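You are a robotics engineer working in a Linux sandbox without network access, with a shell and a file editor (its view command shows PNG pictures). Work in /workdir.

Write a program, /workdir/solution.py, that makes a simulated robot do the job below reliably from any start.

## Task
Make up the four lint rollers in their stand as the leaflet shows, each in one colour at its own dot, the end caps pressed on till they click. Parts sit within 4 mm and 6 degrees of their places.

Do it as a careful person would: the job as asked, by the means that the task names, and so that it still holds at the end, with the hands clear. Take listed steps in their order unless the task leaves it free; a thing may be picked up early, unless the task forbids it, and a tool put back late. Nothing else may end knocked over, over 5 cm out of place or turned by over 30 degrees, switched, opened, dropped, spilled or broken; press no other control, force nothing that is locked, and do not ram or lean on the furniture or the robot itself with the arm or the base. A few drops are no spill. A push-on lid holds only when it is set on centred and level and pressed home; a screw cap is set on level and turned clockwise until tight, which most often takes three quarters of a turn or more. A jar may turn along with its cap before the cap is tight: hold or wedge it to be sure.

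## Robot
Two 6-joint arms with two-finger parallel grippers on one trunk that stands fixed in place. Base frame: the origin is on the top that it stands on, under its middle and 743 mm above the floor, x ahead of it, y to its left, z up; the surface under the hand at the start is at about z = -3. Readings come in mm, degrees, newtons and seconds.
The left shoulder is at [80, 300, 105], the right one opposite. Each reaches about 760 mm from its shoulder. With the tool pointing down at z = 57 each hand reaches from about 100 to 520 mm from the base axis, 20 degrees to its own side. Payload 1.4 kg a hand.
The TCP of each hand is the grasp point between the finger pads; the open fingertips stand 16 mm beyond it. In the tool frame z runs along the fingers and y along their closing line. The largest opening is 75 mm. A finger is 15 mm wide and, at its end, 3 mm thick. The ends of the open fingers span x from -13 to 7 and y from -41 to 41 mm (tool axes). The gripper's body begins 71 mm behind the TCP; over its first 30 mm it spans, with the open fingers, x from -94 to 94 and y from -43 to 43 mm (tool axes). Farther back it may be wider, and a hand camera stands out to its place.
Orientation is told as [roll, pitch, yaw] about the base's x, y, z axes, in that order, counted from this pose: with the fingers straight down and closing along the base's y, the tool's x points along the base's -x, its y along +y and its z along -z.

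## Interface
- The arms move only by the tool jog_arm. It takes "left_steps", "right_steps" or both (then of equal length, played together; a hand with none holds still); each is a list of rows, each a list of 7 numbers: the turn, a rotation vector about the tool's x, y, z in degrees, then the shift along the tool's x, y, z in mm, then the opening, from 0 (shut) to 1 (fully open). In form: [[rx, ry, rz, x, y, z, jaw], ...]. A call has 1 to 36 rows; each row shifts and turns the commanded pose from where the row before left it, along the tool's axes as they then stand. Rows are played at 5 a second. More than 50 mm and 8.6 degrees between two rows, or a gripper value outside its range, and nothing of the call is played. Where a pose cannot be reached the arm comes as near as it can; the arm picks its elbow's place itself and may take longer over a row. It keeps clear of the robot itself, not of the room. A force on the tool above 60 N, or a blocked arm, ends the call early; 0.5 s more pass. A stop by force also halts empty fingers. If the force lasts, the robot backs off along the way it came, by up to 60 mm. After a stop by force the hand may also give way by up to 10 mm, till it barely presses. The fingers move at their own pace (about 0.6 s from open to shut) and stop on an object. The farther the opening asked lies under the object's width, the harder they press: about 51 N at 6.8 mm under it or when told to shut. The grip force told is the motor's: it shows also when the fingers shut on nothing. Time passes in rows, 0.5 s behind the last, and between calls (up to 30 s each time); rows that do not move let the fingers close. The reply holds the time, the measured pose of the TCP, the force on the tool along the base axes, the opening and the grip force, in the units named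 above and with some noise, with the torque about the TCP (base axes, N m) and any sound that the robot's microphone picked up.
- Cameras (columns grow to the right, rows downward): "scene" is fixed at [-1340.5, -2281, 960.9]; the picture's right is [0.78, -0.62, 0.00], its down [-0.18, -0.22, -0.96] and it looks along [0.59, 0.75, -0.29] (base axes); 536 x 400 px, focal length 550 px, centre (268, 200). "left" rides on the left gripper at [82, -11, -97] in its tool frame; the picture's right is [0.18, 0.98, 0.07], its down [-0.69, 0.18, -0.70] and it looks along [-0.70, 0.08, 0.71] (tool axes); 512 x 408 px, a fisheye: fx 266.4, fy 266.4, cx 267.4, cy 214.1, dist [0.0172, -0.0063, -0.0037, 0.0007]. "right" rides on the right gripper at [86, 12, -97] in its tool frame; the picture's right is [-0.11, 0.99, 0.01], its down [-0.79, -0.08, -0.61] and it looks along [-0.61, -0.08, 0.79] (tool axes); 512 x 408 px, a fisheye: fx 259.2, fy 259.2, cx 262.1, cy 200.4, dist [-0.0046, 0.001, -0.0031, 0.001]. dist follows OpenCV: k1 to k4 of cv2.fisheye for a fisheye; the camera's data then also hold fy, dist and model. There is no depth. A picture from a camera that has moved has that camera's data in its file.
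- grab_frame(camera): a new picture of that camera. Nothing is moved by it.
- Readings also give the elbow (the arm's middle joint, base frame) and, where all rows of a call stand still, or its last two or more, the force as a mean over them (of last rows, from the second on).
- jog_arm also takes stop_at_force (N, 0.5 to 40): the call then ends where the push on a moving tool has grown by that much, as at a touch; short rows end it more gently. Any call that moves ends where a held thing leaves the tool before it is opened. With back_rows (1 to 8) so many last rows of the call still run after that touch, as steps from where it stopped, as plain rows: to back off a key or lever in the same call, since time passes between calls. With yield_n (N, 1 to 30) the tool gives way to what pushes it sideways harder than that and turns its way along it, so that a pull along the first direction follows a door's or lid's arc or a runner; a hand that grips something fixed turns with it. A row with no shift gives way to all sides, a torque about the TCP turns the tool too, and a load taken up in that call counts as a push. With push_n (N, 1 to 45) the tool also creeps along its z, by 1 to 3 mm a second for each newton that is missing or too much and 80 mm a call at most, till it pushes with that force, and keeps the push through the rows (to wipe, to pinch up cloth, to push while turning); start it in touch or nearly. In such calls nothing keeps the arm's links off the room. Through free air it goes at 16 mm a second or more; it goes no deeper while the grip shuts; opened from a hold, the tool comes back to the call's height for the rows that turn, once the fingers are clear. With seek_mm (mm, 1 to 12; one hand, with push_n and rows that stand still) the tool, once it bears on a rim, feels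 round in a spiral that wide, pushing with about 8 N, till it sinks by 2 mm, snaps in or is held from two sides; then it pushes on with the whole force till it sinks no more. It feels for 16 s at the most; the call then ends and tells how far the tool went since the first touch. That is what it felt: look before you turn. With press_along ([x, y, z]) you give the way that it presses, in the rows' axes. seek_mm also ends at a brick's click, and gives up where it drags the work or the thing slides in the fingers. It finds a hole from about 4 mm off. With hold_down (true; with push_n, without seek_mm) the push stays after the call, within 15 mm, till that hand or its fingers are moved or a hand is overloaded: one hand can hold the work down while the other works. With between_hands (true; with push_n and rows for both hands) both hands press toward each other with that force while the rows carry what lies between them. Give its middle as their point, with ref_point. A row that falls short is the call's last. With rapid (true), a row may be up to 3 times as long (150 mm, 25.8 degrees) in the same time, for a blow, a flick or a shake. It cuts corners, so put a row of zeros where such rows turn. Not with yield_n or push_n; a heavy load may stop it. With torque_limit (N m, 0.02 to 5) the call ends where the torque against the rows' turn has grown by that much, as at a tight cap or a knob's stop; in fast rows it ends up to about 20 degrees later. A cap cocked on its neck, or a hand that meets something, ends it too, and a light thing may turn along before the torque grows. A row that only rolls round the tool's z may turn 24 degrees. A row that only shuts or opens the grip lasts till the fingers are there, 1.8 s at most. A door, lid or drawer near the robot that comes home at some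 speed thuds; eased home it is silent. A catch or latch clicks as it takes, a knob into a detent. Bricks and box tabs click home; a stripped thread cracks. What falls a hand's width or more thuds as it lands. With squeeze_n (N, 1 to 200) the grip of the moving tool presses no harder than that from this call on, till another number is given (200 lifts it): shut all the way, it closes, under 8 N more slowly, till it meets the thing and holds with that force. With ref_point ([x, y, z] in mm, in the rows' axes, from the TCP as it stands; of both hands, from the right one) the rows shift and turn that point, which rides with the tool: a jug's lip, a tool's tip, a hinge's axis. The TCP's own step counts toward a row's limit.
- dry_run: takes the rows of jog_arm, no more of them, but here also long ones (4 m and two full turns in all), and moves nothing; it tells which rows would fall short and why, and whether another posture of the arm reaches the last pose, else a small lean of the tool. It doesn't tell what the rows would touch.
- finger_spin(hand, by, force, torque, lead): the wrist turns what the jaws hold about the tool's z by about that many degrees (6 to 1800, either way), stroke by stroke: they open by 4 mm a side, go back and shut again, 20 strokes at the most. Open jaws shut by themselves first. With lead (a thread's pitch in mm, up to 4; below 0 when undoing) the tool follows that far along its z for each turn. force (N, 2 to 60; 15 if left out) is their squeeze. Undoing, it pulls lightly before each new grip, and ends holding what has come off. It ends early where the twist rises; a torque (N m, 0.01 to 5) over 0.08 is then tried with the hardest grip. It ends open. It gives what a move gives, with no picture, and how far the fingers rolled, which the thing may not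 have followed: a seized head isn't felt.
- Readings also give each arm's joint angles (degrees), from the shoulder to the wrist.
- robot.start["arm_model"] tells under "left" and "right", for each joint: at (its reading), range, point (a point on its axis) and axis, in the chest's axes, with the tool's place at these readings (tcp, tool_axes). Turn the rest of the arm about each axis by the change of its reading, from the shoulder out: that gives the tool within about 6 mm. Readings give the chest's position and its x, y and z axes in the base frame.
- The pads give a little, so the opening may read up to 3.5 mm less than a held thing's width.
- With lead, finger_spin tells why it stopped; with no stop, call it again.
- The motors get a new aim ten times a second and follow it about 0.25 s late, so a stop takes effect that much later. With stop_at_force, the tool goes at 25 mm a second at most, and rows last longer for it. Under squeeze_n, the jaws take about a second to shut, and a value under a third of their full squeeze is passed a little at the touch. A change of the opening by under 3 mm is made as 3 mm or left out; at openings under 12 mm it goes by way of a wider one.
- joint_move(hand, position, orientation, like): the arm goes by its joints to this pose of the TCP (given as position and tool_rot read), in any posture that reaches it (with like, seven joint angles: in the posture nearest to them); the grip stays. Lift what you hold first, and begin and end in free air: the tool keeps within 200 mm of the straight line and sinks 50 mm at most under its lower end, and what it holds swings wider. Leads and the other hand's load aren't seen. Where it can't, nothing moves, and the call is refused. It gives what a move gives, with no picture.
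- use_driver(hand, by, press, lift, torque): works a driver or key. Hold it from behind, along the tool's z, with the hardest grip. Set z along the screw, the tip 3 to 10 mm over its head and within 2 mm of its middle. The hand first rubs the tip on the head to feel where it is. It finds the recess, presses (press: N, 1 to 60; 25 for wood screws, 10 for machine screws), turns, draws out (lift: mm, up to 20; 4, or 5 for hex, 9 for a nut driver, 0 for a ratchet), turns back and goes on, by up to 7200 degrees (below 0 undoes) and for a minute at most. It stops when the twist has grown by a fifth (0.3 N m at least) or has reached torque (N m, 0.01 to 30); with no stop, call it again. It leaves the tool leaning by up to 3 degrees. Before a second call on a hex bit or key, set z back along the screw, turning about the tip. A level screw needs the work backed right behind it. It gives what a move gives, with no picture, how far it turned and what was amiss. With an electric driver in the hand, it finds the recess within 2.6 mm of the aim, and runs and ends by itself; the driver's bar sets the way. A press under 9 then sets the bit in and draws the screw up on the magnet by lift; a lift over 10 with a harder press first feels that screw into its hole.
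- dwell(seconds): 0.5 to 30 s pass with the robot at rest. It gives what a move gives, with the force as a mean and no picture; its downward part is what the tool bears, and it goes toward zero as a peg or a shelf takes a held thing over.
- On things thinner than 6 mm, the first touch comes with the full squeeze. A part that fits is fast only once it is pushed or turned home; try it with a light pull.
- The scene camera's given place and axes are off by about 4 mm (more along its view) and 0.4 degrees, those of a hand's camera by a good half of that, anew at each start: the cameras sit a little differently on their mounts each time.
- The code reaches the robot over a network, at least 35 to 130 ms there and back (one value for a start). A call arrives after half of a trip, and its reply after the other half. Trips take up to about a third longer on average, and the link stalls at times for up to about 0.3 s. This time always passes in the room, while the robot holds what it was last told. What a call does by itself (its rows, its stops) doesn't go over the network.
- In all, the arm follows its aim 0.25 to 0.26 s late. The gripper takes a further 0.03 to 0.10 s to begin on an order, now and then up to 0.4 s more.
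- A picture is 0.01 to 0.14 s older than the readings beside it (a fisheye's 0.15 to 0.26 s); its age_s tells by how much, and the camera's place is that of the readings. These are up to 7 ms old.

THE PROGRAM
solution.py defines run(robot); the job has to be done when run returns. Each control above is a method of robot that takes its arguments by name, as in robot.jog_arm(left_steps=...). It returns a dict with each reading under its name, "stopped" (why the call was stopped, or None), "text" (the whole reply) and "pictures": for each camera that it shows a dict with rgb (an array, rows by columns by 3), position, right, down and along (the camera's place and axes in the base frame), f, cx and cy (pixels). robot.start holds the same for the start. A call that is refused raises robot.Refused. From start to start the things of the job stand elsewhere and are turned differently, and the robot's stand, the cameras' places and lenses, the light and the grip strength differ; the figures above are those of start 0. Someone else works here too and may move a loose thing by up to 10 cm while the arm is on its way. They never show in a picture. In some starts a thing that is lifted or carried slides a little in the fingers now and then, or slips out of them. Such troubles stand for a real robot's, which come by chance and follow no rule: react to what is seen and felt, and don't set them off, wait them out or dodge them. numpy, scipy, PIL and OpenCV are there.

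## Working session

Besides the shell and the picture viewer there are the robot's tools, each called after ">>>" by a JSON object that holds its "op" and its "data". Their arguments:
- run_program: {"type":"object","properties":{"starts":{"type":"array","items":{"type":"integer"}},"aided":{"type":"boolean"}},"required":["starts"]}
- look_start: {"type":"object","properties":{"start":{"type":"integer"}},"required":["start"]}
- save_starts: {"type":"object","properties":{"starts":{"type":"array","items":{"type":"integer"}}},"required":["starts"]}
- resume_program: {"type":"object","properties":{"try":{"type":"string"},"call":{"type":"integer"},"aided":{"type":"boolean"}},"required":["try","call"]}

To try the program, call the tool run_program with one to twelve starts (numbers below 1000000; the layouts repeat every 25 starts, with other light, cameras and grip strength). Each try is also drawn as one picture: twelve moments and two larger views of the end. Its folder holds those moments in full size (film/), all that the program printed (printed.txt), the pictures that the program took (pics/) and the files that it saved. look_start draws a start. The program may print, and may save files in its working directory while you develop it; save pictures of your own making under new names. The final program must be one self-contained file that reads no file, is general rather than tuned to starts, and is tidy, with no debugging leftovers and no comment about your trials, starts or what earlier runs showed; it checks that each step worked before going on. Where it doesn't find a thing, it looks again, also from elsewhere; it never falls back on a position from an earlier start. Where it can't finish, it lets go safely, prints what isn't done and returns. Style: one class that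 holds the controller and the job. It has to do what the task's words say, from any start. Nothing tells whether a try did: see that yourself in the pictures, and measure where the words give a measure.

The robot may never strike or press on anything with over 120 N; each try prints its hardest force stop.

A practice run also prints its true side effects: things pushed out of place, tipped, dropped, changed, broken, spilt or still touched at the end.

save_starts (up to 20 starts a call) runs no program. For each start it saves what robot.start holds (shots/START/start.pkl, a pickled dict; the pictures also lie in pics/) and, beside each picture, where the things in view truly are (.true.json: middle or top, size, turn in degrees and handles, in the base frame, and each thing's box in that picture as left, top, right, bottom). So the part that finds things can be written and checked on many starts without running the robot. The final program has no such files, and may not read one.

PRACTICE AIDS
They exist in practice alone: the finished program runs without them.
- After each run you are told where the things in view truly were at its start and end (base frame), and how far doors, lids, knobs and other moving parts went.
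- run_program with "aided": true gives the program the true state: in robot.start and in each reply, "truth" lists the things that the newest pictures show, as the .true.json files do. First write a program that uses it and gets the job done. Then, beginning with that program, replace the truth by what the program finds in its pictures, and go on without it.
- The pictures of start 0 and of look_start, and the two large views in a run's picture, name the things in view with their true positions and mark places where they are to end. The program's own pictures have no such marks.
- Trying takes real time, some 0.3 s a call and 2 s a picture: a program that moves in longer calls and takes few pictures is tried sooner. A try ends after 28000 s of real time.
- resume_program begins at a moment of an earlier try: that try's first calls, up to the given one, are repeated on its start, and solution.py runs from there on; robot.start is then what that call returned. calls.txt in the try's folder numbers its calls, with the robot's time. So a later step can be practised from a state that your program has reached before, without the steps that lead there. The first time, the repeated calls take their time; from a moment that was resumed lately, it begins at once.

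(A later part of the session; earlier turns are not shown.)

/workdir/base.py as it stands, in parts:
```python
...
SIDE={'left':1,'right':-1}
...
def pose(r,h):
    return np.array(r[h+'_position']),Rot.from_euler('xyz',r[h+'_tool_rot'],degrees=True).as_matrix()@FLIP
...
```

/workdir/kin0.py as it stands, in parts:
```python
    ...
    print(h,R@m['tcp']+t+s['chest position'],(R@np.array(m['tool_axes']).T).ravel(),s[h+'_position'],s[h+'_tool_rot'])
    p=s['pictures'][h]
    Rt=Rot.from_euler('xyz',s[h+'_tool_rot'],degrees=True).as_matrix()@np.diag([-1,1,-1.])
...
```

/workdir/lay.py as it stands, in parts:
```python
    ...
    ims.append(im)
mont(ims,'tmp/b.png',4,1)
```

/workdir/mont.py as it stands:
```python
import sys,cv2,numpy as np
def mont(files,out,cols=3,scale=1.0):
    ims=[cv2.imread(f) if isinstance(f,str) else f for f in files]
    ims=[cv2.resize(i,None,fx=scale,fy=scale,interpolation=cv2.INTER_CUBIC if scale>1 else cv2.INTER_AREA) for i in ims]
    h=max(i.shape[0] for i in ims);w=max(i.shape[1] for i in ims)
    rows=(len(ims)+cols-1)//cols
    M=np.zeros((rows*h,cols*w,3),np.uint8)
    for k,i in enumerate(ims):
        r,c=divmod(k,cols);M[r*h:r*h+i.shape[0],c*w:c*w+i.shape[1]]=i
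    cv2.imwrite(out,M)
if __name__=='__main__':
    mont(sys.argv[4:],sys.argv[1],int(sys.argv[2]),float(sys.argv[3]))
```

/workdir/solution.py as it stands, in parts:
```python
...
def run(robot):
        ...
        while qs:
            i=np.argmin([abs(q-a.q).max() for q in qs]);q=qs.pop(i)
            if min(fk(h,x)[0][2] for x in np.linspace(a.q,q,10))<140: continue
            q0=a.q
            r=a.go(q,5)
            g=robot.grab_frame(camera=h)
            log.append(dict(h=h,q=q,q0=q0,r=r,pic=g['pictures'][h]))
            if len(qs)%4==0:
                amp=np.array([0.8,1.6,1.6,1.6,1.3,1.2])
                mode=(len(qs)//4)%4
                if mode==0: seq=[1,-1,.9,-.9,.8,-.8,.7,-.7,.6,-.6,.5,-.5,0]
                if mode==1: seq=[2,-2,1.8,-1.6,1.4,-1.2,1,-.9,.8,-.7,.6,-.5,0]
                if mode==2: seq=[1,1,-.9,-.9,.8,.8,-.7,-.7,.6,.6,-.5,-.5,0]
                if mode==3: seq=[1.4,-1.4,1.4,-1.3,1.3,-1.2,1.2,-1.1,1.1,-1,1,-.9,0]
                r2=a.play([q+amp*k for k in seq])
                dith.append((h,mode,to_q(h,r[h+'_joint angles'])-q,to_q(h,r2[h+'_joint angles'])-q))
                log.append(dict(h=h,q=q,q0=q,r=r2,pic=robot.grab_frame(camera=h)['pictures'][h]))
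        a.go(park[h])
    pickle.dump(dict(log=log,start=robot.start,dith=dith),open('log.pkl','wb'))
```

View /workdir/tmp/a.png

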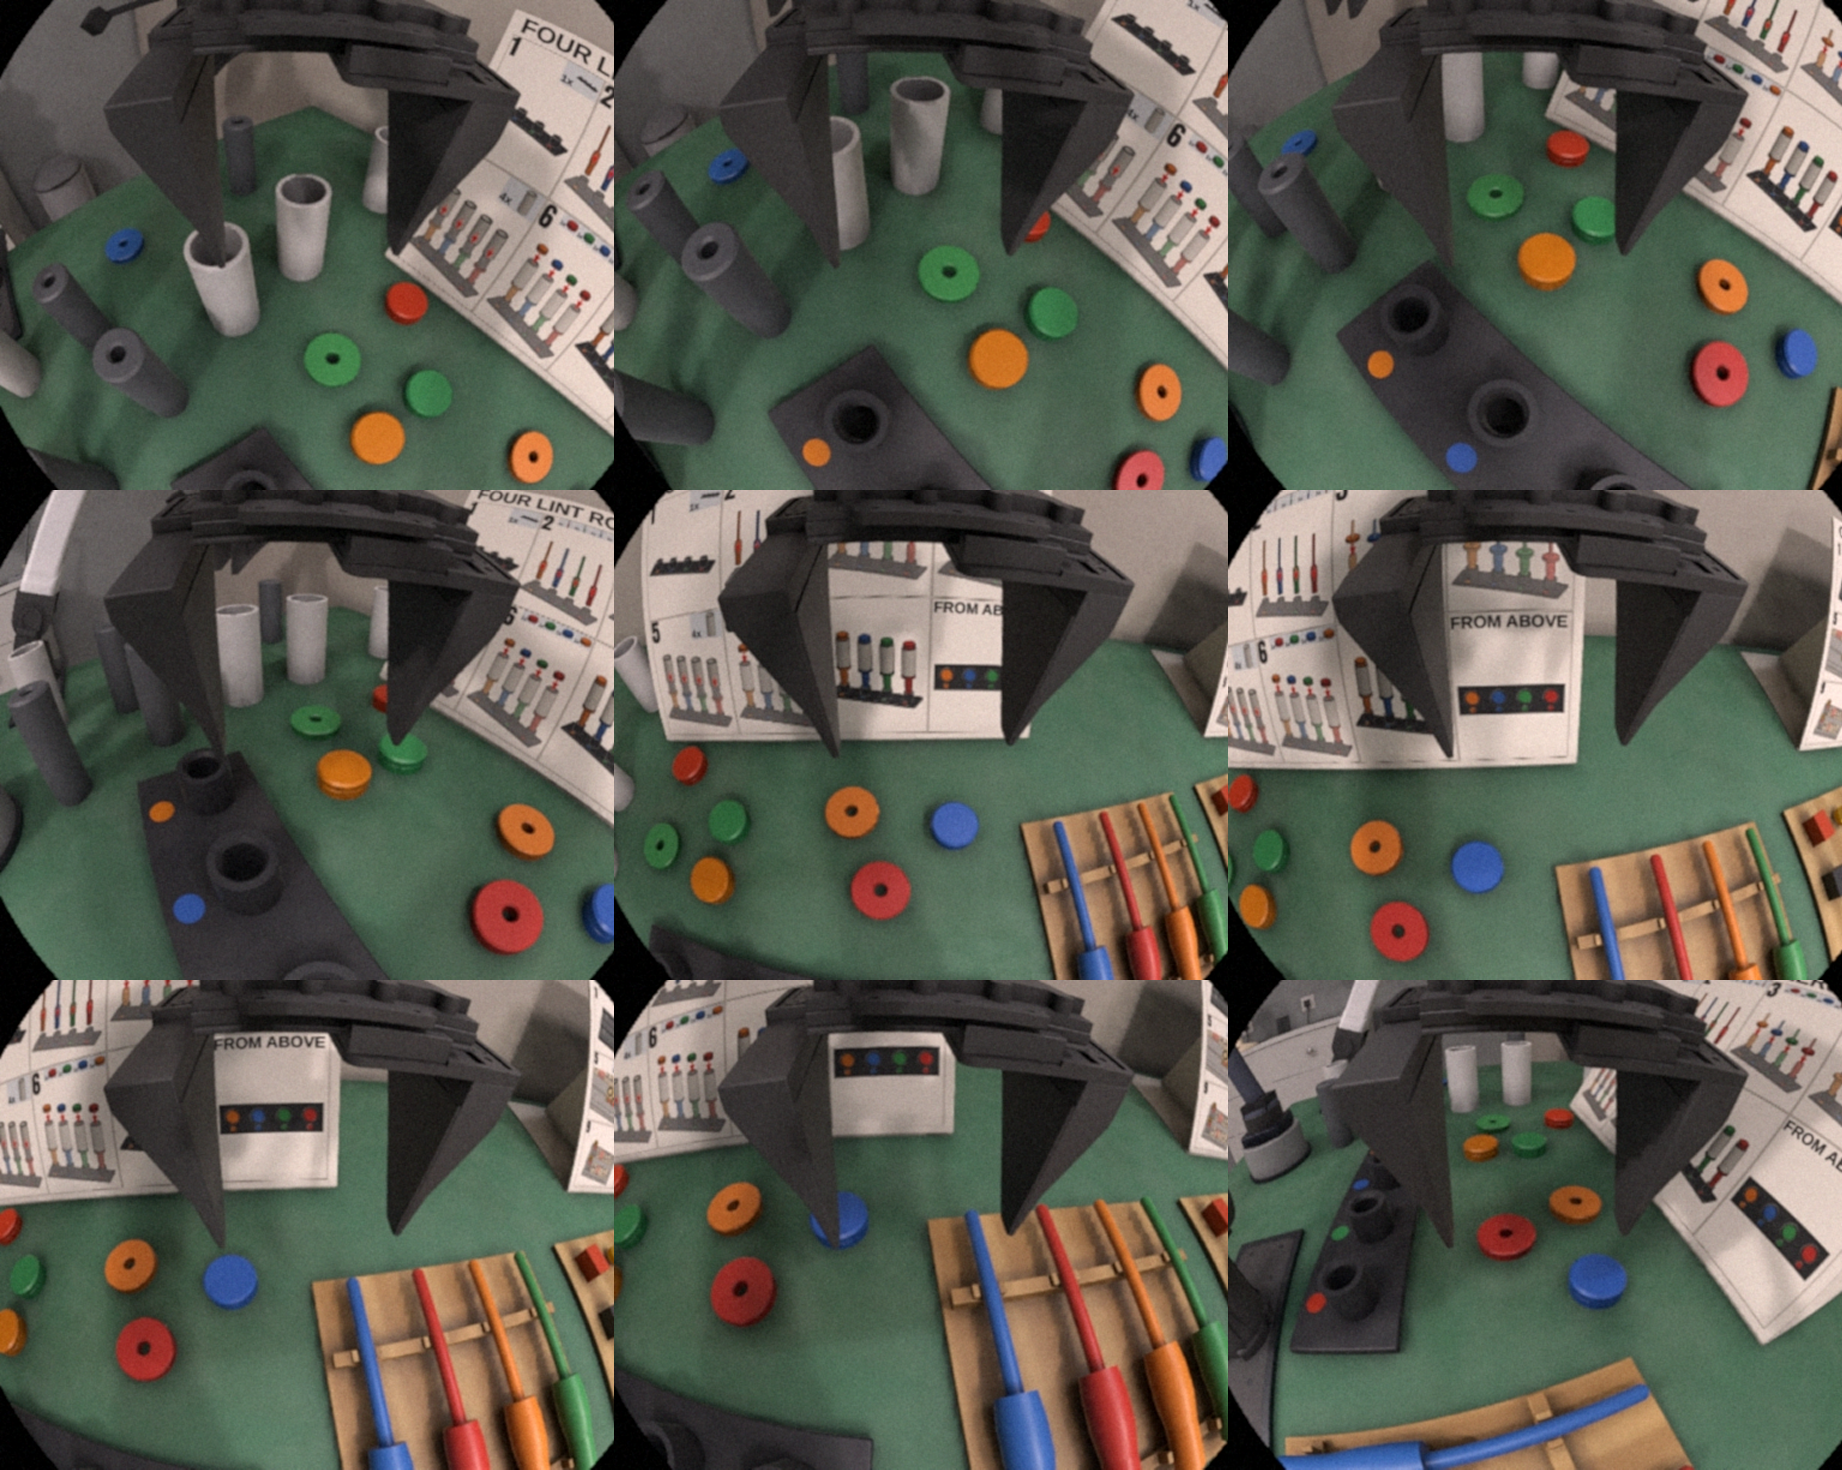

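```bash
cd /workdir && sed -i 's/amp=np.array(\[0.8,1.6,1.6,1.6,1.3,1.2\])/amp=np.array([0.7,1.5,-1.5,1.3,1.1,1.0])/; s/seq=\[2,-2,1.8,-1.6,1.4/seq=[1.8,-1.8,1.7,-1.6,1.4/' solution.py
```

```text
(no output)
```

>>> {"op": "run_program", "data": {"starts": [1,2], "aided": true}}

```text
start 1: the program ran to its end; ended at 251 s after 154 calls; force stops 0; side effects: none; picture: runs/005_start1/film.png
truly, at the start (base frame, mm): roller stand middle [211.0, -31.0, 20.0], turned 89.0 degrees; orange roller handle middle [286.0, -417.0, 25.0], turned -92.0 degrees; orange guard ring middle [316.0, -201.0, 4.0], turned -111.0 degrees; roller core middle [529.0, 203.0, 51.0], turned 5.0 degrees; sticky refill middle [341.0, 130.0, 51.0], turned 90.0 degrees; blue roller handle middle [291.0, -307.0, 25.0], turned -92.0 degrees; blue guard ring middle [363.0, -31.0, 4.0], turned -93.0 degrees; roller core middle [150.0, 241.0, 51.0], turned -60.0 degrees; sticky refill middle [277.0, 287.0, 51.0], turned 62.0 degrees; green roller handle middle [283.0, -470.0, 25.0], turned -92.0 degrees; green guard ring middle [339.0, 53.0, 4.0], turned -103.0 degrees; roller core middle [322.0, 214.0, 51.0], turned -91.0 degrees; sticky refill middle [391.0, 368.0, 51.0], turned -40.0 degrees; red roller handle middle [288.0, -362.0, 25.0], turned -92.0 degrees; red guard ring middle [343.0, -118.0, 4.0], turned -30.0 degrees; roller core middle [109.0, -55.0, 51.0], turned 135.0 degrees
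truly, at the end (base frame, mm): roller stand middle [211.0, -31.0, 20.0], turned 89.0 degrees; orange roller handle middle [286.0, -417.0, 25.0], turned -92.0 degrees; orange guard ring middle [316.0, -201.0, 4.0], turned -111.0 degrees; roller core middle [529.0, 203.0, 51.0], turned 5.0 degrees; sticky refill middle [341.0, 130.0, 51.0], turned 90.0 degrees; blue roller handle middle [291.0, -307.0, 25.0], turned -92.0 degrees; blue guard ring middle [363.0, -31.0, 4.0], turned -93.0 degrees; roller core middle [150.0, 241.0, 51.0], turned -60.0 degrees; sticky refill middle [277.0, 287.0, 51.0], turned 62.0 degrees; green roller handle middle [283.0, -470.0, 25.0], turned -92.0 degrees; green guard ring middle [339.0, 53.0, 4.0], turned -103.0 degrees; roller core middle [322.0, 214.0, 51.0], turned -91.0 degrees; sticky refill middle [391.0, 368.0, 51.0], turned -40.0 degrees; red roller handle middle [288.0, -362.0, 25.0], turned -92.0 degrees; red guard ring middle [343.0, -118.0, 4.0], turned -30.0 degrees; roller core middle [109.0, -55.0, 51.0], turned 135.0 degrees

start 2: the program ran to its end; ended at 243 s after 154 calls; force stops 0; side effects: none; picture: runs/005_start2/film.png
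truly, at the start (base frame, mm): roller stand middle [275.0, -114.0, 20.0], turned -90.0 degrees; orange roller handle middle [353.0, -448.0, 25.0], turned -88.0 degrees; orange guard ring middle [374.0, -225.0, 4.0], turned -131.0 degrees; roller core middle [343.0, 268.0, 51.0], turned 156.0 degrees; sticky refill middle [391.0, 21.0, 51.0], turned -76.0 degrees; blue roller handle middle [349.0, -340.0, 25.0], turned -87.0 degrees; blue guard ring middle [376.0, -59.0, 4.0], turned -91.0 degrees; roller core middle [229.0, 131.0, 51.0], turned 161.0 degrees; sticky refill middle [204.0, 229.0, 51.0], turned 93.0 degrees; green roller handle middle [356.0, -503.0, 25.0], turned -87.0 degrees; green guard ring middle [390.0, 126.0, 4.0], turned -176.0 degrees; roller core middle [407.0, 190.0, 51.0], turned -82.0 degrees; sticky refill middle [490.0, 188.0, 51.0], turned 61.0 degrees; red roller handle middle [351.0, -393.0, 25.0], turned -88.0 degrees; red guard ring middle [392.0, -145.0, 4.0], turned -97.0 degrees; roller core middle [270.0, 200.0, 51.0], turned 175.0 degrees
truly, at the end (base frame, mm): roller stand middle [275.0, -114.0, 20.0], turned -90.0 degrees; orange roller handle middle [353.0, -448.0, 25.0], turned -88.0 degrees; orange guard ring middle [374.0, -225.0, 4.0], turned -131.0 degrees; roller core middle [343.0, 268.0, 51.0], turned 156.0 degrees; sticky refill middle [391.0, 21.0, 51.0], turned -76.0 degrees; blue roller handle middle [349.0, -340.0, 25.0], turned -87.0 degrees; blue guard ring middle [376.0, -59.0, 4.0], turned -91.0 degrees; roller core middle [229.0, 131.0, 51.0], turned 161.0 degrees; sticky refill middle [204.0, 229.0, 51.0], turned 93.0 degrees; green roller handle middle [356.0, -503.0, 25.0], turned -87.0 degrees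; green guard ring middle [390.0, 126.0, 4.0], turned -176.0 degrees; roller core middle [407.0, 190.0, 51.0], turned -82.0 degrees; sticky refill middle [490.0, 188.0, 51.0], turned 61.0 degrees; red roller handle middle [351.0, -393.0, 25.0], turned -88.0 degrees; red guard ring middle [392.0, -145.0, 4.0], turned -97.0 degrees; sticky refill middle [615.0, 190.0, 51.0], turned 43.0 degrees
```

```bash
cd /workdir; python3 - <<'E'
from base import *
import glob
from mont import mont
for d in sorted(glob.glob('runs/*/log.pkl'))[:2]:
    L=pickle.load(open(d,'rb'));print(d,len(L['log']))
    for x in sorted(L['dith'],key=lambda x:x[1]): print(*x)
mont([np.ascontiguousarray(x['pic']['rgb'][::-1,::-1,::-1]) for x in L['log'][::7]][:12],'tmp/a.png',4,0.75)
E
```

```text
runs/005_start1/log.pkl 73
left 0 [ 0.    0.48 -0.36 -0.27  0.49  0.27] [ 0.    0.28  0.54 -0.17  0.29  0.17]
left 0 [ 0.15  0.5  -0.87  1.24 -0.51  0.59] [ 0.25  0.1  -0.17  0.64 -0.11  0.19]
right 0 [-0.03 -1.01  0.82 -0.52 -0.69  0.59] [-0.13  0.09 -0.18  0.28 -0.19 -0.01]
right 0 [ 0.59 -0.65  0.9  -0.49 -0.79  0.63] [ 0.29 -0.25  0.3  -0.19 -0.39  0.23]
left 1 [ 0.18 -0.91  0.49  0.13 -1.14  0.12] [ 0.08  0.19  0.69 -0.37 -0.34  0.02]
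left 1 [ 0.01  0.72 -1.06  1.27  0.83  0.52] [ 0.01 -0.08  0.54  0.17  0.33 -0.18]
right 1 [-0.83  0.09 -1.17 -0.29 -0.91 -1.06] [-0.03 -0.01 -0.17  0.41 -0.01 -0.16]
right 1 [-0.01  0.39 -0.4   0.89 -0.5  -0.22] [-0.01  0.29  0.    0.19 -0.   -0.02]
left 2 [-0.37  0.53 -0.52  0.6  -0.78  0.21] [-0.07 -0.07  0.38 -0.2   0.02  0.01]
left 2 [ 0.22 -1.16  1.45 -0.94  0.72 -0.47] [ 0.02 -0.16  0.45 -0.14  0.22  0.03]
right 2 [-0.03  1.34 -0.71  0.71  0.75 -0.64] [-0.03  0.24  0.19  0.31  0.35 -0.04]
left 3 [-0.07  0.7  -0.87 -0.25  0.72 -0.45] [ 0.03  0.1   0.13 -0.15  0.12 -0.05]
left 3 [-0.81  0.23 -0.91 -0.94 -1.06 -1.64] [ 0.09 -0.47  0.49  0.06 -0.46 -0.04]
right 3 [-0.44  0.37  0.28  0.91 -0.66 -0.45] [ 0.06  0.17  0.08  0.11 -0.06  0.05]
runs/005_start2/log.pkl 73
left 0 [ 0.9   0.78 -0.96 -0.37  0.99  1.27] [ 0.2   0.58  0.04 -0.17  0.39  0.27]
left 0 [ 0.25  0.8  -0.87  1.14 -0.61  0.19] [ 0.15  0.1   0.23  0.14 -0.01  0.09]
right 0 [ 0.07 -0.81  0.32 -0.02 -0.79  0.49] [-0.03  0.19 -0.38  0.48 -0.29 -0.01]
right 0 [ 0.39 -0.95  1.2  -0.59 -0.69  0.53] [ 0.19  0.05 -0.1   0.21 -0.59  0.23]
left 1 [ 0.08 -1.41  1.69 -0.87 -1.04 -0.48] [ 0.08 -0.11  0.79 -0.47 -0.34 -0.18]
left 1 [ 0.21  0.32 -0.46  1.07  0.93  0.22] [ 0.01 -0.08  0.34  0.17  0.23  0.02]
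right 1 [-0.43  0.29 -1.37  0.01 -0.81 -0.76] [-0.03 -0.01 -0.17  0.31 -0.11 -0.06]
right 1 [ 0.19  0.59 -0.7   0.89 -0.6   0.08] [-0.11  0.09  0.1   0.19 -0.1  -0.02]
left 2 [-0.57  0.43 -0.62  0.9  -0.78  0.51] [-0.07 -0.17  0.38 -0.    0.12  0.01]
left 2 [ 0.32 -1.56  1.75 -1.04  0.52 -0.47] [ 0.12 -0.16  0.65 -0.14  0.22  0.13]
right 2 [ 0.07  1.54 -0.91  0.61  1.05 -0.44] [-0.03  0.44  0.29 -0.09  0.45  0.06]
left 3 [-0.27  0.6  -0.37 -0.75  0.72 -0.45] [-0.07 -0.    0.43 -0.25  0.22 -0.05]
left 3 [ 0.09  0.83 -0.51 -0.24 -1.26  0.06] [ 0.39 -0.07  0.19  0.46 -0.56  0.56]
right 3 [-0.14  0.77  0.18  0.91 -0.66 -0.25] [-0.04  0.17 -0.02  0.11 -0.06 -0.05]
```

```bash
cd /workdir && python3 - <<'E'
import cv2,glob,numpy as np
from mont import mont
ims=[]
for i in range(4,20):
    for h in ('right','left'):
        ims.append(cv2.imread(f'shots/{i}/pics/000_{h}.png')[:260])
mont(ims,'tmp/a.png',4,0.7)
E
```

```text
(no output)
```

View /workdir/tmp/a.png

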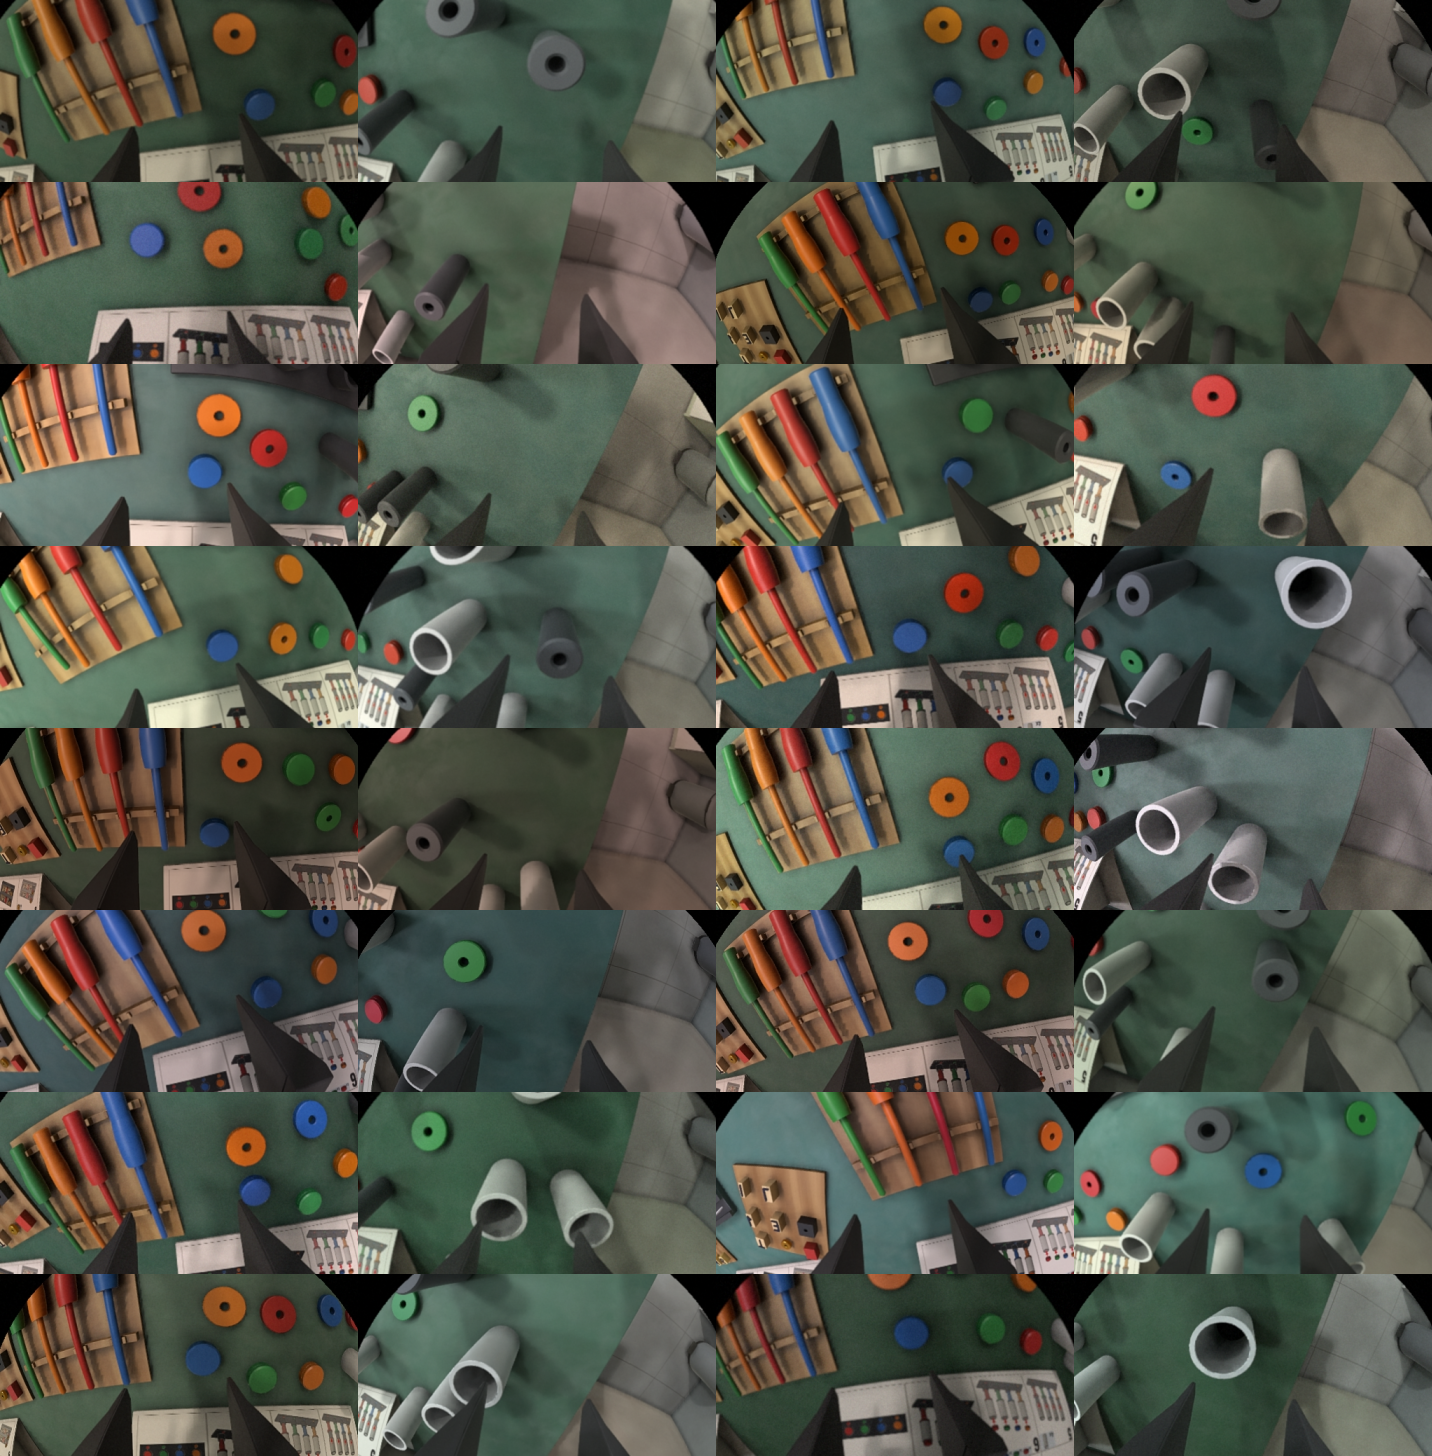

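```bash
cd /workdir && cat > cam0.py <<'E'
from base import *
def project(pic,X):
    r=np.hypot(X[...,0],X[...,1])+1e-9;th=np.arctan2(r,X[...,2]);t2=th*th;k=pic['dist']
    d=th*(1+t2*(k[0]+t2*(k[1]+t2*(k[2]+t2*k[3]))))/r
    return np.stack([pic['cx']+pic['f']*d*X[...,0],pic['cy']+pic['fy']*d*X[...,1]],-1)
def rays(pic,uv):
    x=(uv[...,0]-pic['cx'])/pic['f'];y=(uv[...,1]-pic['cy'])/pic['fy'];d=np.hypot(x,y)+1e-9;th=d.copy();k=pic['dist']
    for _ in range(12):
        t2=th*th;th=d/(1+t2*(k[0]+t2*(k[1]+t2*(k[2]+t2*k[3]))))
    return np.stack([np.sin(th)*x/d,np.sin(th)*y/d,np.cos(th)],-1)
def campose(pic):
    R=np.array([pic['right'],pic['down'],pic['along']]).T
    return np.array(pic['position']),Rot.from_matrix(R).as_matrix()
def mount(r,pic,h):
    p,R=pose(r,h);c,C=campose(pic);return R.T@(c-p),R.T@C
E
python3 - <<'E'
from cam0 import *
from mont import mont
ims=[];fing=[]
for i in [0,1,2]+list(range(4,20)):
    s=pickle.load(open(f'shots/{i}/start.pkl','rb'))
    for h in ('right','left'):
        pic=s['pictures'][h];c,C=mount(s,pic,h)
        im=cv2.GaussianBlur(pic['rgb'].astype(np.float32),(0,0),1.0)
        P=np.array([[0,sg*y,z] for sg in(1,-1) for y in (42,44,46) for z in range(-55,-25,2)],float)
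        uv=project(pic,(P-c)@C).round().astype(int)
        g=np.median(im[uv[:,1],uv[:,0]],0)
        l=np.log(im/g*g.mean()+4)
        u=l[...,0]-l[...,1];v=l[...,2]-l[...,1]
        m=im.max(2)>25
        H=np.histogram2d(v[m],u[m],bins=(220,270),range=((-1.7,1.05),(-1.4,1.975)))[0]
        H=np.clip(np.log1p(H)*45,0,255).astype(np.uint8);H=cv2.applyColorMap(H,cv2.COLORMAP_INFERNO)
        for t in np.arange(-1.5,2,.5):
            H[int((t+1.7)*80)%220,::4]=(255,255,255) if t==0 else (90,90,90);H[::4,int((t+1.4)*80)%270]=(255,255,255) if t==0 else (90,90,90)
        cv2.putText(H,f'{i}{h[0]} {g.round()}',(3,215),0,0.4,(255,255,255))
        if h=='right' or i==17: ims.append(H)
        if i in(2,17):
            o=pic['rgb'][...,::-1].copy();o=(255*(o/255)**0.6).astype(np.uint8);o=cv2.resize(o,None,fx=1.6,fy=1.6)
            for p in [[0,0,0],[7,37.5,16],[-13,37.5,16],[0,37.5,16],[7,-37.5,16],[-13,-37.5,16],[0,-37.5,16],[0,37.5,0],[0,-37.5,0],[0,43,-71],[0,-43,-71]]:
                cv2.circle(o,tuple((project(pic,(np.array(p)-c)@C)*1.6).round().astype(int)),2,(0,0,255),-1)
            fing.append(o[200:])
mont(ims,'tmp/a.png',5,1);mont(fing,'tmp/b.png',2,1)
E
```

```text
(no output)
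```

View /workdir/tmp/a.png

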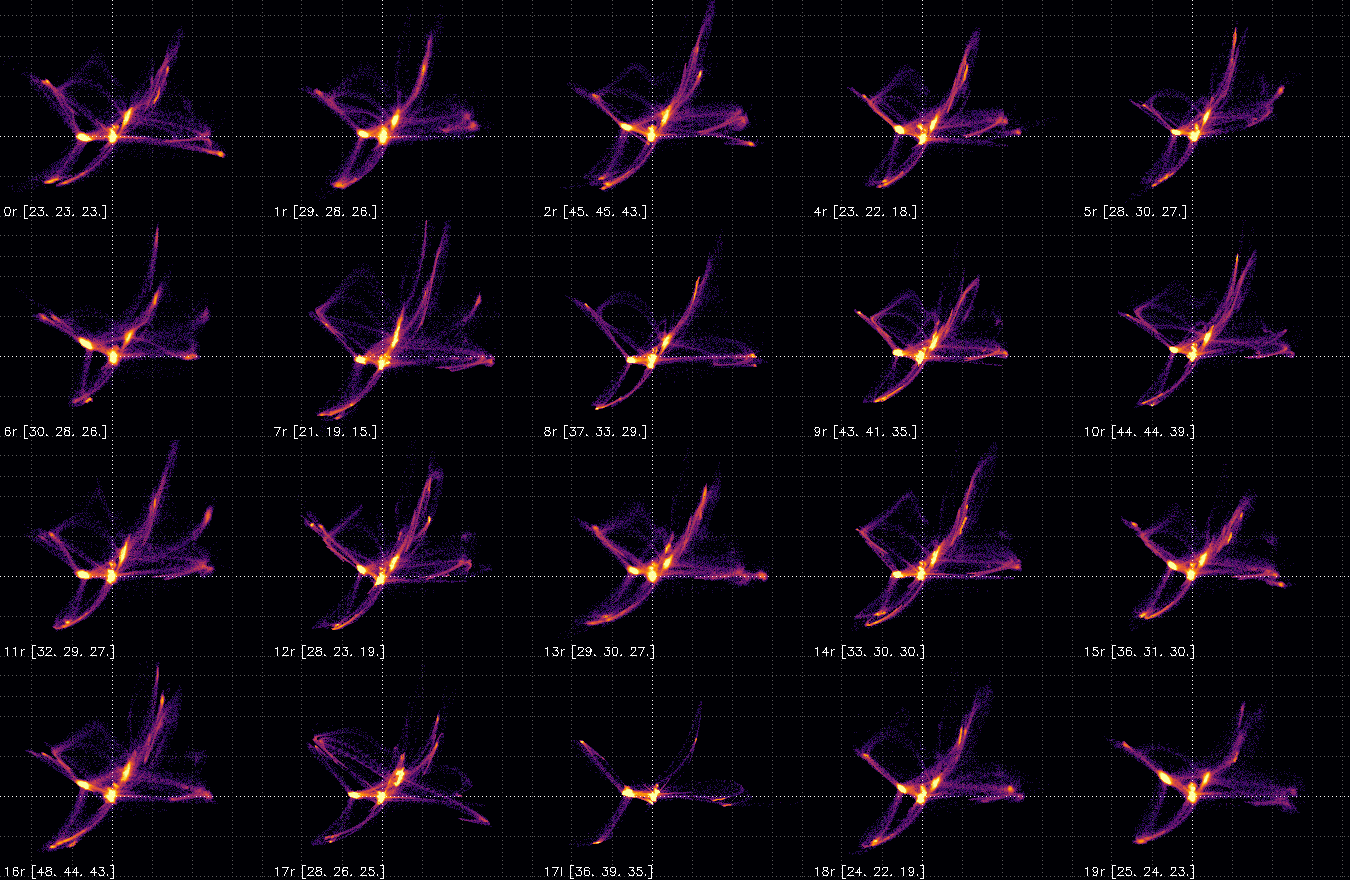

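View /workdir/tmp/b.png

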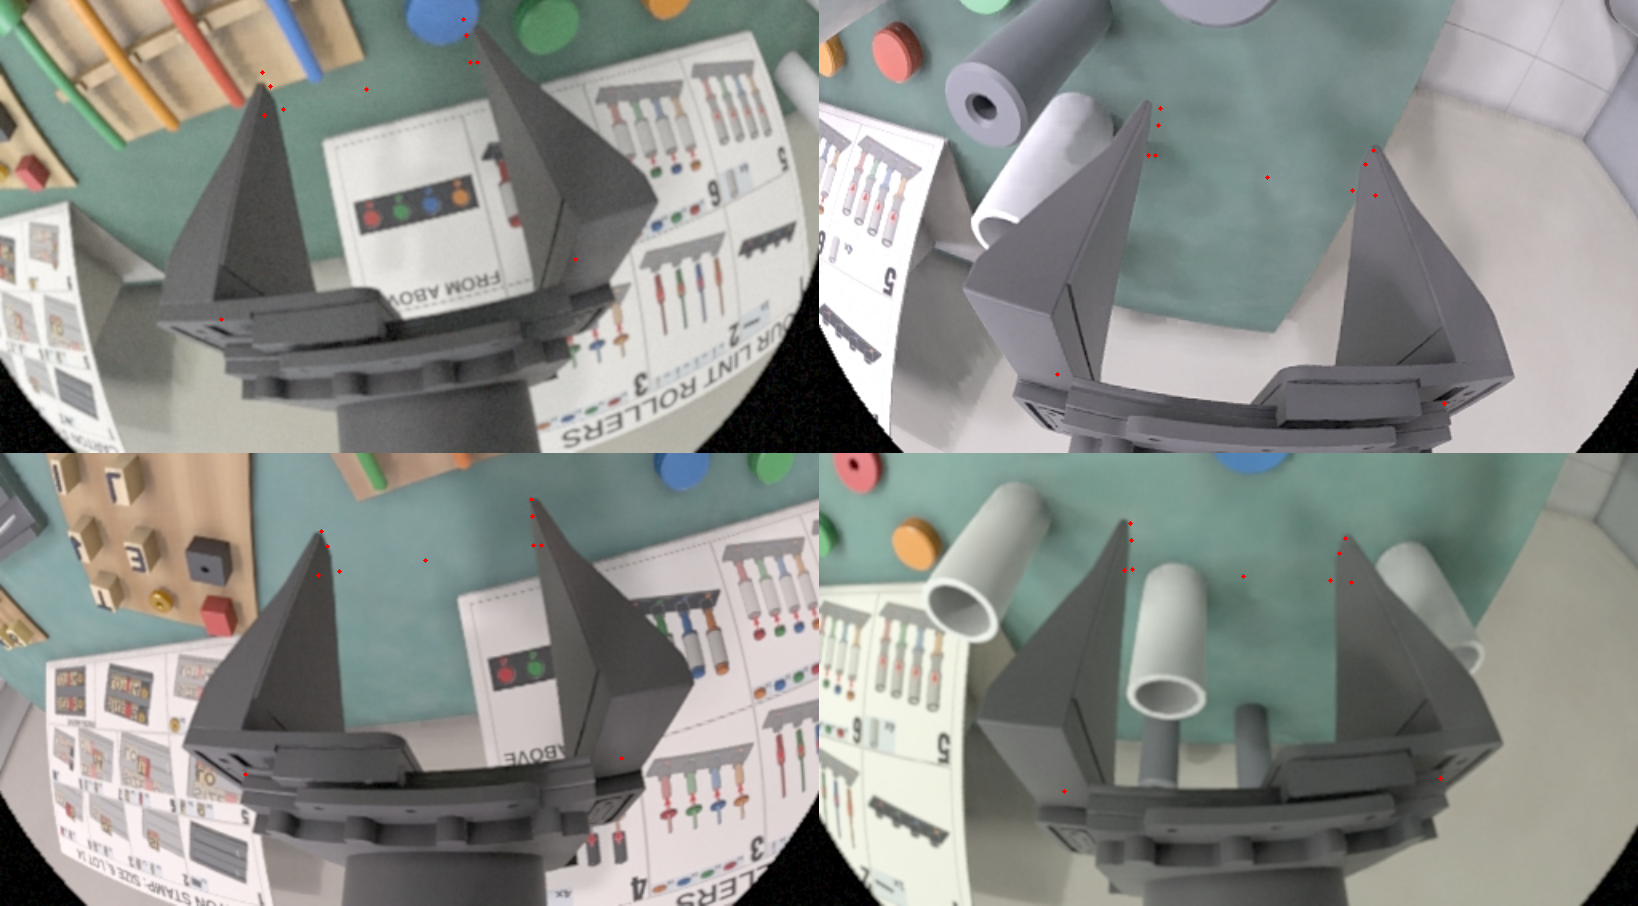

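```bash
cd /workdir && cat > sfm.py <<'E'
# model-free bundle adjustment, for offline study of the arm's errors
from cam0 import *
import sys,scipy.sparse as sp,scipy.sparse.linalg as spl
def skew(v):
    v=np.asarray(v);z=np.zeros(v.shape[:-1])
    return np.stack([np.stack([z,-v[...,2],v[...,1]],-1),np.stack([v[...,2],z,-v[...,0]],-1),np.stack([-v[...,1],v[...,0],z],-1)],-2)
d=sys.argv[1]
L=pickle.load(open(d+'/log.pkl','rb'));V=L['log']
sift=cv2.SIFT_create(1500,contrastThreshold=0.015,enable_precise_upscale=True)
for h in SIDE:
    st=np.array([v['pic']['rgb'].mean(2) for v in V if v['h']==h])
    if not len(st): continue
    hi=np.percentile(st,85,axis=0);g=np.median(hi[340:400,230:290])
    ch=np.array([np.log((v['pic']['rgb'][...,1]+4.)/(v['pic']['rgb'][...,0]+4.)) for v in V if v['h']==h]);ch=np.array([cv2.blur(c,(3,3)) for c in ch]).std(0)
    m=((hi>g*2.2)|(ch>0.07)).astype(np.uint8);m=cv2.erode(cv2.medianBlur(m,7),np.ones((13,13)))
    for v in V:
        if v['h']!=h: continue
        k,v['des']=sift.detectAndCompute(cv2.cvtColor(v['pic']['rgb'],cv2.COLOR_RGB2GRAY),m)
        ok=np.array([x.size<9 for x in k]);v['des']=v['des'][ok]
        v['uv']=np.array([x.pt for x in k])[ok];v['ray']=rays(v['pic'],v['uv']);v['c'],v['C']=campose(v['pic']);v['c0'],v['C0']=v['c'].copy(),v['C'].copy()
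bf=cv2.BFMatcher();pairs={}
for i in range(len(V)):
    for j in range(i):
        m=np.array([(a.queryIdx,a.trainIdx) for a,b in bf.knnMatch(V[i]['des'],V[j]['des'],2) if a.distance<0.72*b.distance])
        if len(m)>=8: pairs[i,j]=m
def tracks(first):
    par={}
    def f(x):
        while par.setdefault(x,x)!=x: par[x]=par[par[x]];x=par[x]
        return x
    for (i,j),m in pairs.items():
        a,b=V[i]['ray'][m[:,0]],V[j]['ray'][m[:,1]]
        A,B=a@V[i]['C'].T,b@V[j]['C'].T;t=V[j]['c']-V[i]['c']
        n=np.cross(t,A);n/=np.linalg.norm(n,axis=1)[:,None]
        ok=abs((n*B).sum(1))<(0.12 if first else 0.004)
        if first:
            if ok.sum()<15: continue
            E,mk=cv2.findEssentialMat(a[ok,:2]/a[ok,2:],b[ok,:2]/b[ok,2:],np.eye(3),cv2.RANSAC,0.999,0.003)
            ok[ok]=mk.ravel()>0
            if ok.sum()<14: continue
        for p,q in m[ok]: par[f((i,p))]=f((j,q))
    T={}
    for x in list(par): T.setdefault(f(x),[]).append(x)
    obs=[];X=[]
    for t in T.values():
        if len({i for i,_ in t})<3: continue
        A=np.zeros((3,3));b=np.zeros(3)
        for i,k in t:
            r=V[i]['C']@V[i]['ray'][k];M=np.eye(3)-np.outer(r,r);A+=M;b+=M@V[i]['c']
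        if np.linalg.eigvalsh(A)[0]<0.01: continue
        x=np.linalg.solve(A,b)
        e=[np.linalg.norm(project(V[i]['pic'],(x-V[i]['c'])@V[i]['C'])-V[i]['uv'][k]) for i,k in t]
        if np.median(e)>(25 if first else 3) or x[2]>330 or (x[2]>120 and x[0]<480): continue
        obs+=[(i,len(X),*V[i]['uv'][k]) for i,k in t];X.append(x)
    return np.array(obs),np.array(X)
for rnd in range(3):
    obs,X=tracks(rnd==0);vi=obs[:,0].astype(int);xi=obs[:,1].astype(int);n=len(V)
    for it in range(22 if rnd==0 else 10):
        e=np.zeros((len(obs),2));Jc=np.zeros((len(obs),2,6));Jx=np.zeros((len(obs),2,3))
        for i,v in enumerate(V):
            k=vi==i;D=X[xi[k]]-v['c'];P=D@v['C'];uv=project(v['pic'],P);e[k]=uv-obs[k,2:]
            J=np.stack([(project(v['pic'],P+1e-3*np.eye(3)[a])-uv)*1e3 for a in range(3)],-1)@v['C'].T
            Jx[k]=J;Jc[k]=np.concatenate([-J,J@skew(D)],-1)
        s=max(0.4,(15 if rnd==0 else 1)*0.75**it);w=1/np.sqrt(1+(e**2).sum(1)/s**2)/0.3
        rr=np.arange(2*len(obs)).reshape(-1,2,1)
        cols=np.concatenate([6*vi[:,None]+np.arange(6),6*n+3*xi[:,None]+np.arange(3)],1)[:,None,:]
        val=np.concatenate([Jc,Jx],-1)*w[:,None,None]
        J=sp.csr_matrix((val.ravel(),(np.broadcast_to(rr,val.shape).ravel(),np.broadcast_to(cols,val.shape).ravel())),shape=(2*len(obs),6*n+3*len(X)))
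        pw=np.concatenate([np.tile([1/10.]*3+[1/0.06]*3,n),np.full(3*len(X),1/100.)])**2
        pe=np.concatenate([np.concatenate([v['c']-v['c0'],Rot.from_matrix(v['C']@v['C0'].T).as_rotvec()]) for v in V]+[np.zeros(3*len(X))])
        dx=-spl.spsolve((J.T@J+sp.diags(pw)).tocsc(),J.T@(e*w[:,None]).ravel()+pw*pe,permc_spec='MMD_AT_PLUS_A')
        for i,v in enumerate(V): v['c']=v['c']+dx[6*i:6*i+3];v['C']=Rot.from_rotvec(dx[6*i+3:6*i+6]).as_matrix()@v['C']
        X+=dx[6*n:].reshape(-1,3)
    en=np.linalg.norm(e,axis=1);print(len(X),len(obs),np.median(en))
cnt=np.bincount(vi[en<1],minlength=n);print(cnt)
pickle.dump(dict(poses=[(v['c'],v['C']) for v in V],cnt=cnt,X=X,obs=obs[en<1]),open(d+'/sfm.pkl','wb'))
E
time (python3 sfm.py runs/005_start1 & python3 sfm.py runs/005_start2; wait)
```

```text
1501 14511 0.33254072257442024
1669 12556 0.2536846439243957
1680 12660 0.2563580554499214
[ 94 170 182 207 222 250 149 243 215 225 148  86 139 214 218 120  89  92 150 160 254 275  80  93  87 170 306 189 138 133 107 101  97 240 232 246 242 104 183 182 101  72 116 173 153  95  57  64 207
 209 185 176 113 163 157 160 106 218 167 168 216 103  44 129  85  72 170 169 175  82  82  59  64]
1877 15749 0.3606653623260346
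2040 14337 0.27843613335785344
2041 14451 0.2789979285300707
[111 243 232 251 266 267 232 312 295 275 213 134 154 214 212  98  96  73 163 161 282 237  76  68  73 134 310 226 182 178 147 126  97 222 233 250 302 165 170 173  89  98  97 163 170  64  46  57 182
 191 181 143  87 138 147 149 111 179 191 197 218 127 133 149 107 124 146 151 297 208 156 107 135]
real	2m16.226s
user	3m45.314s
sys	0m4.901s
```

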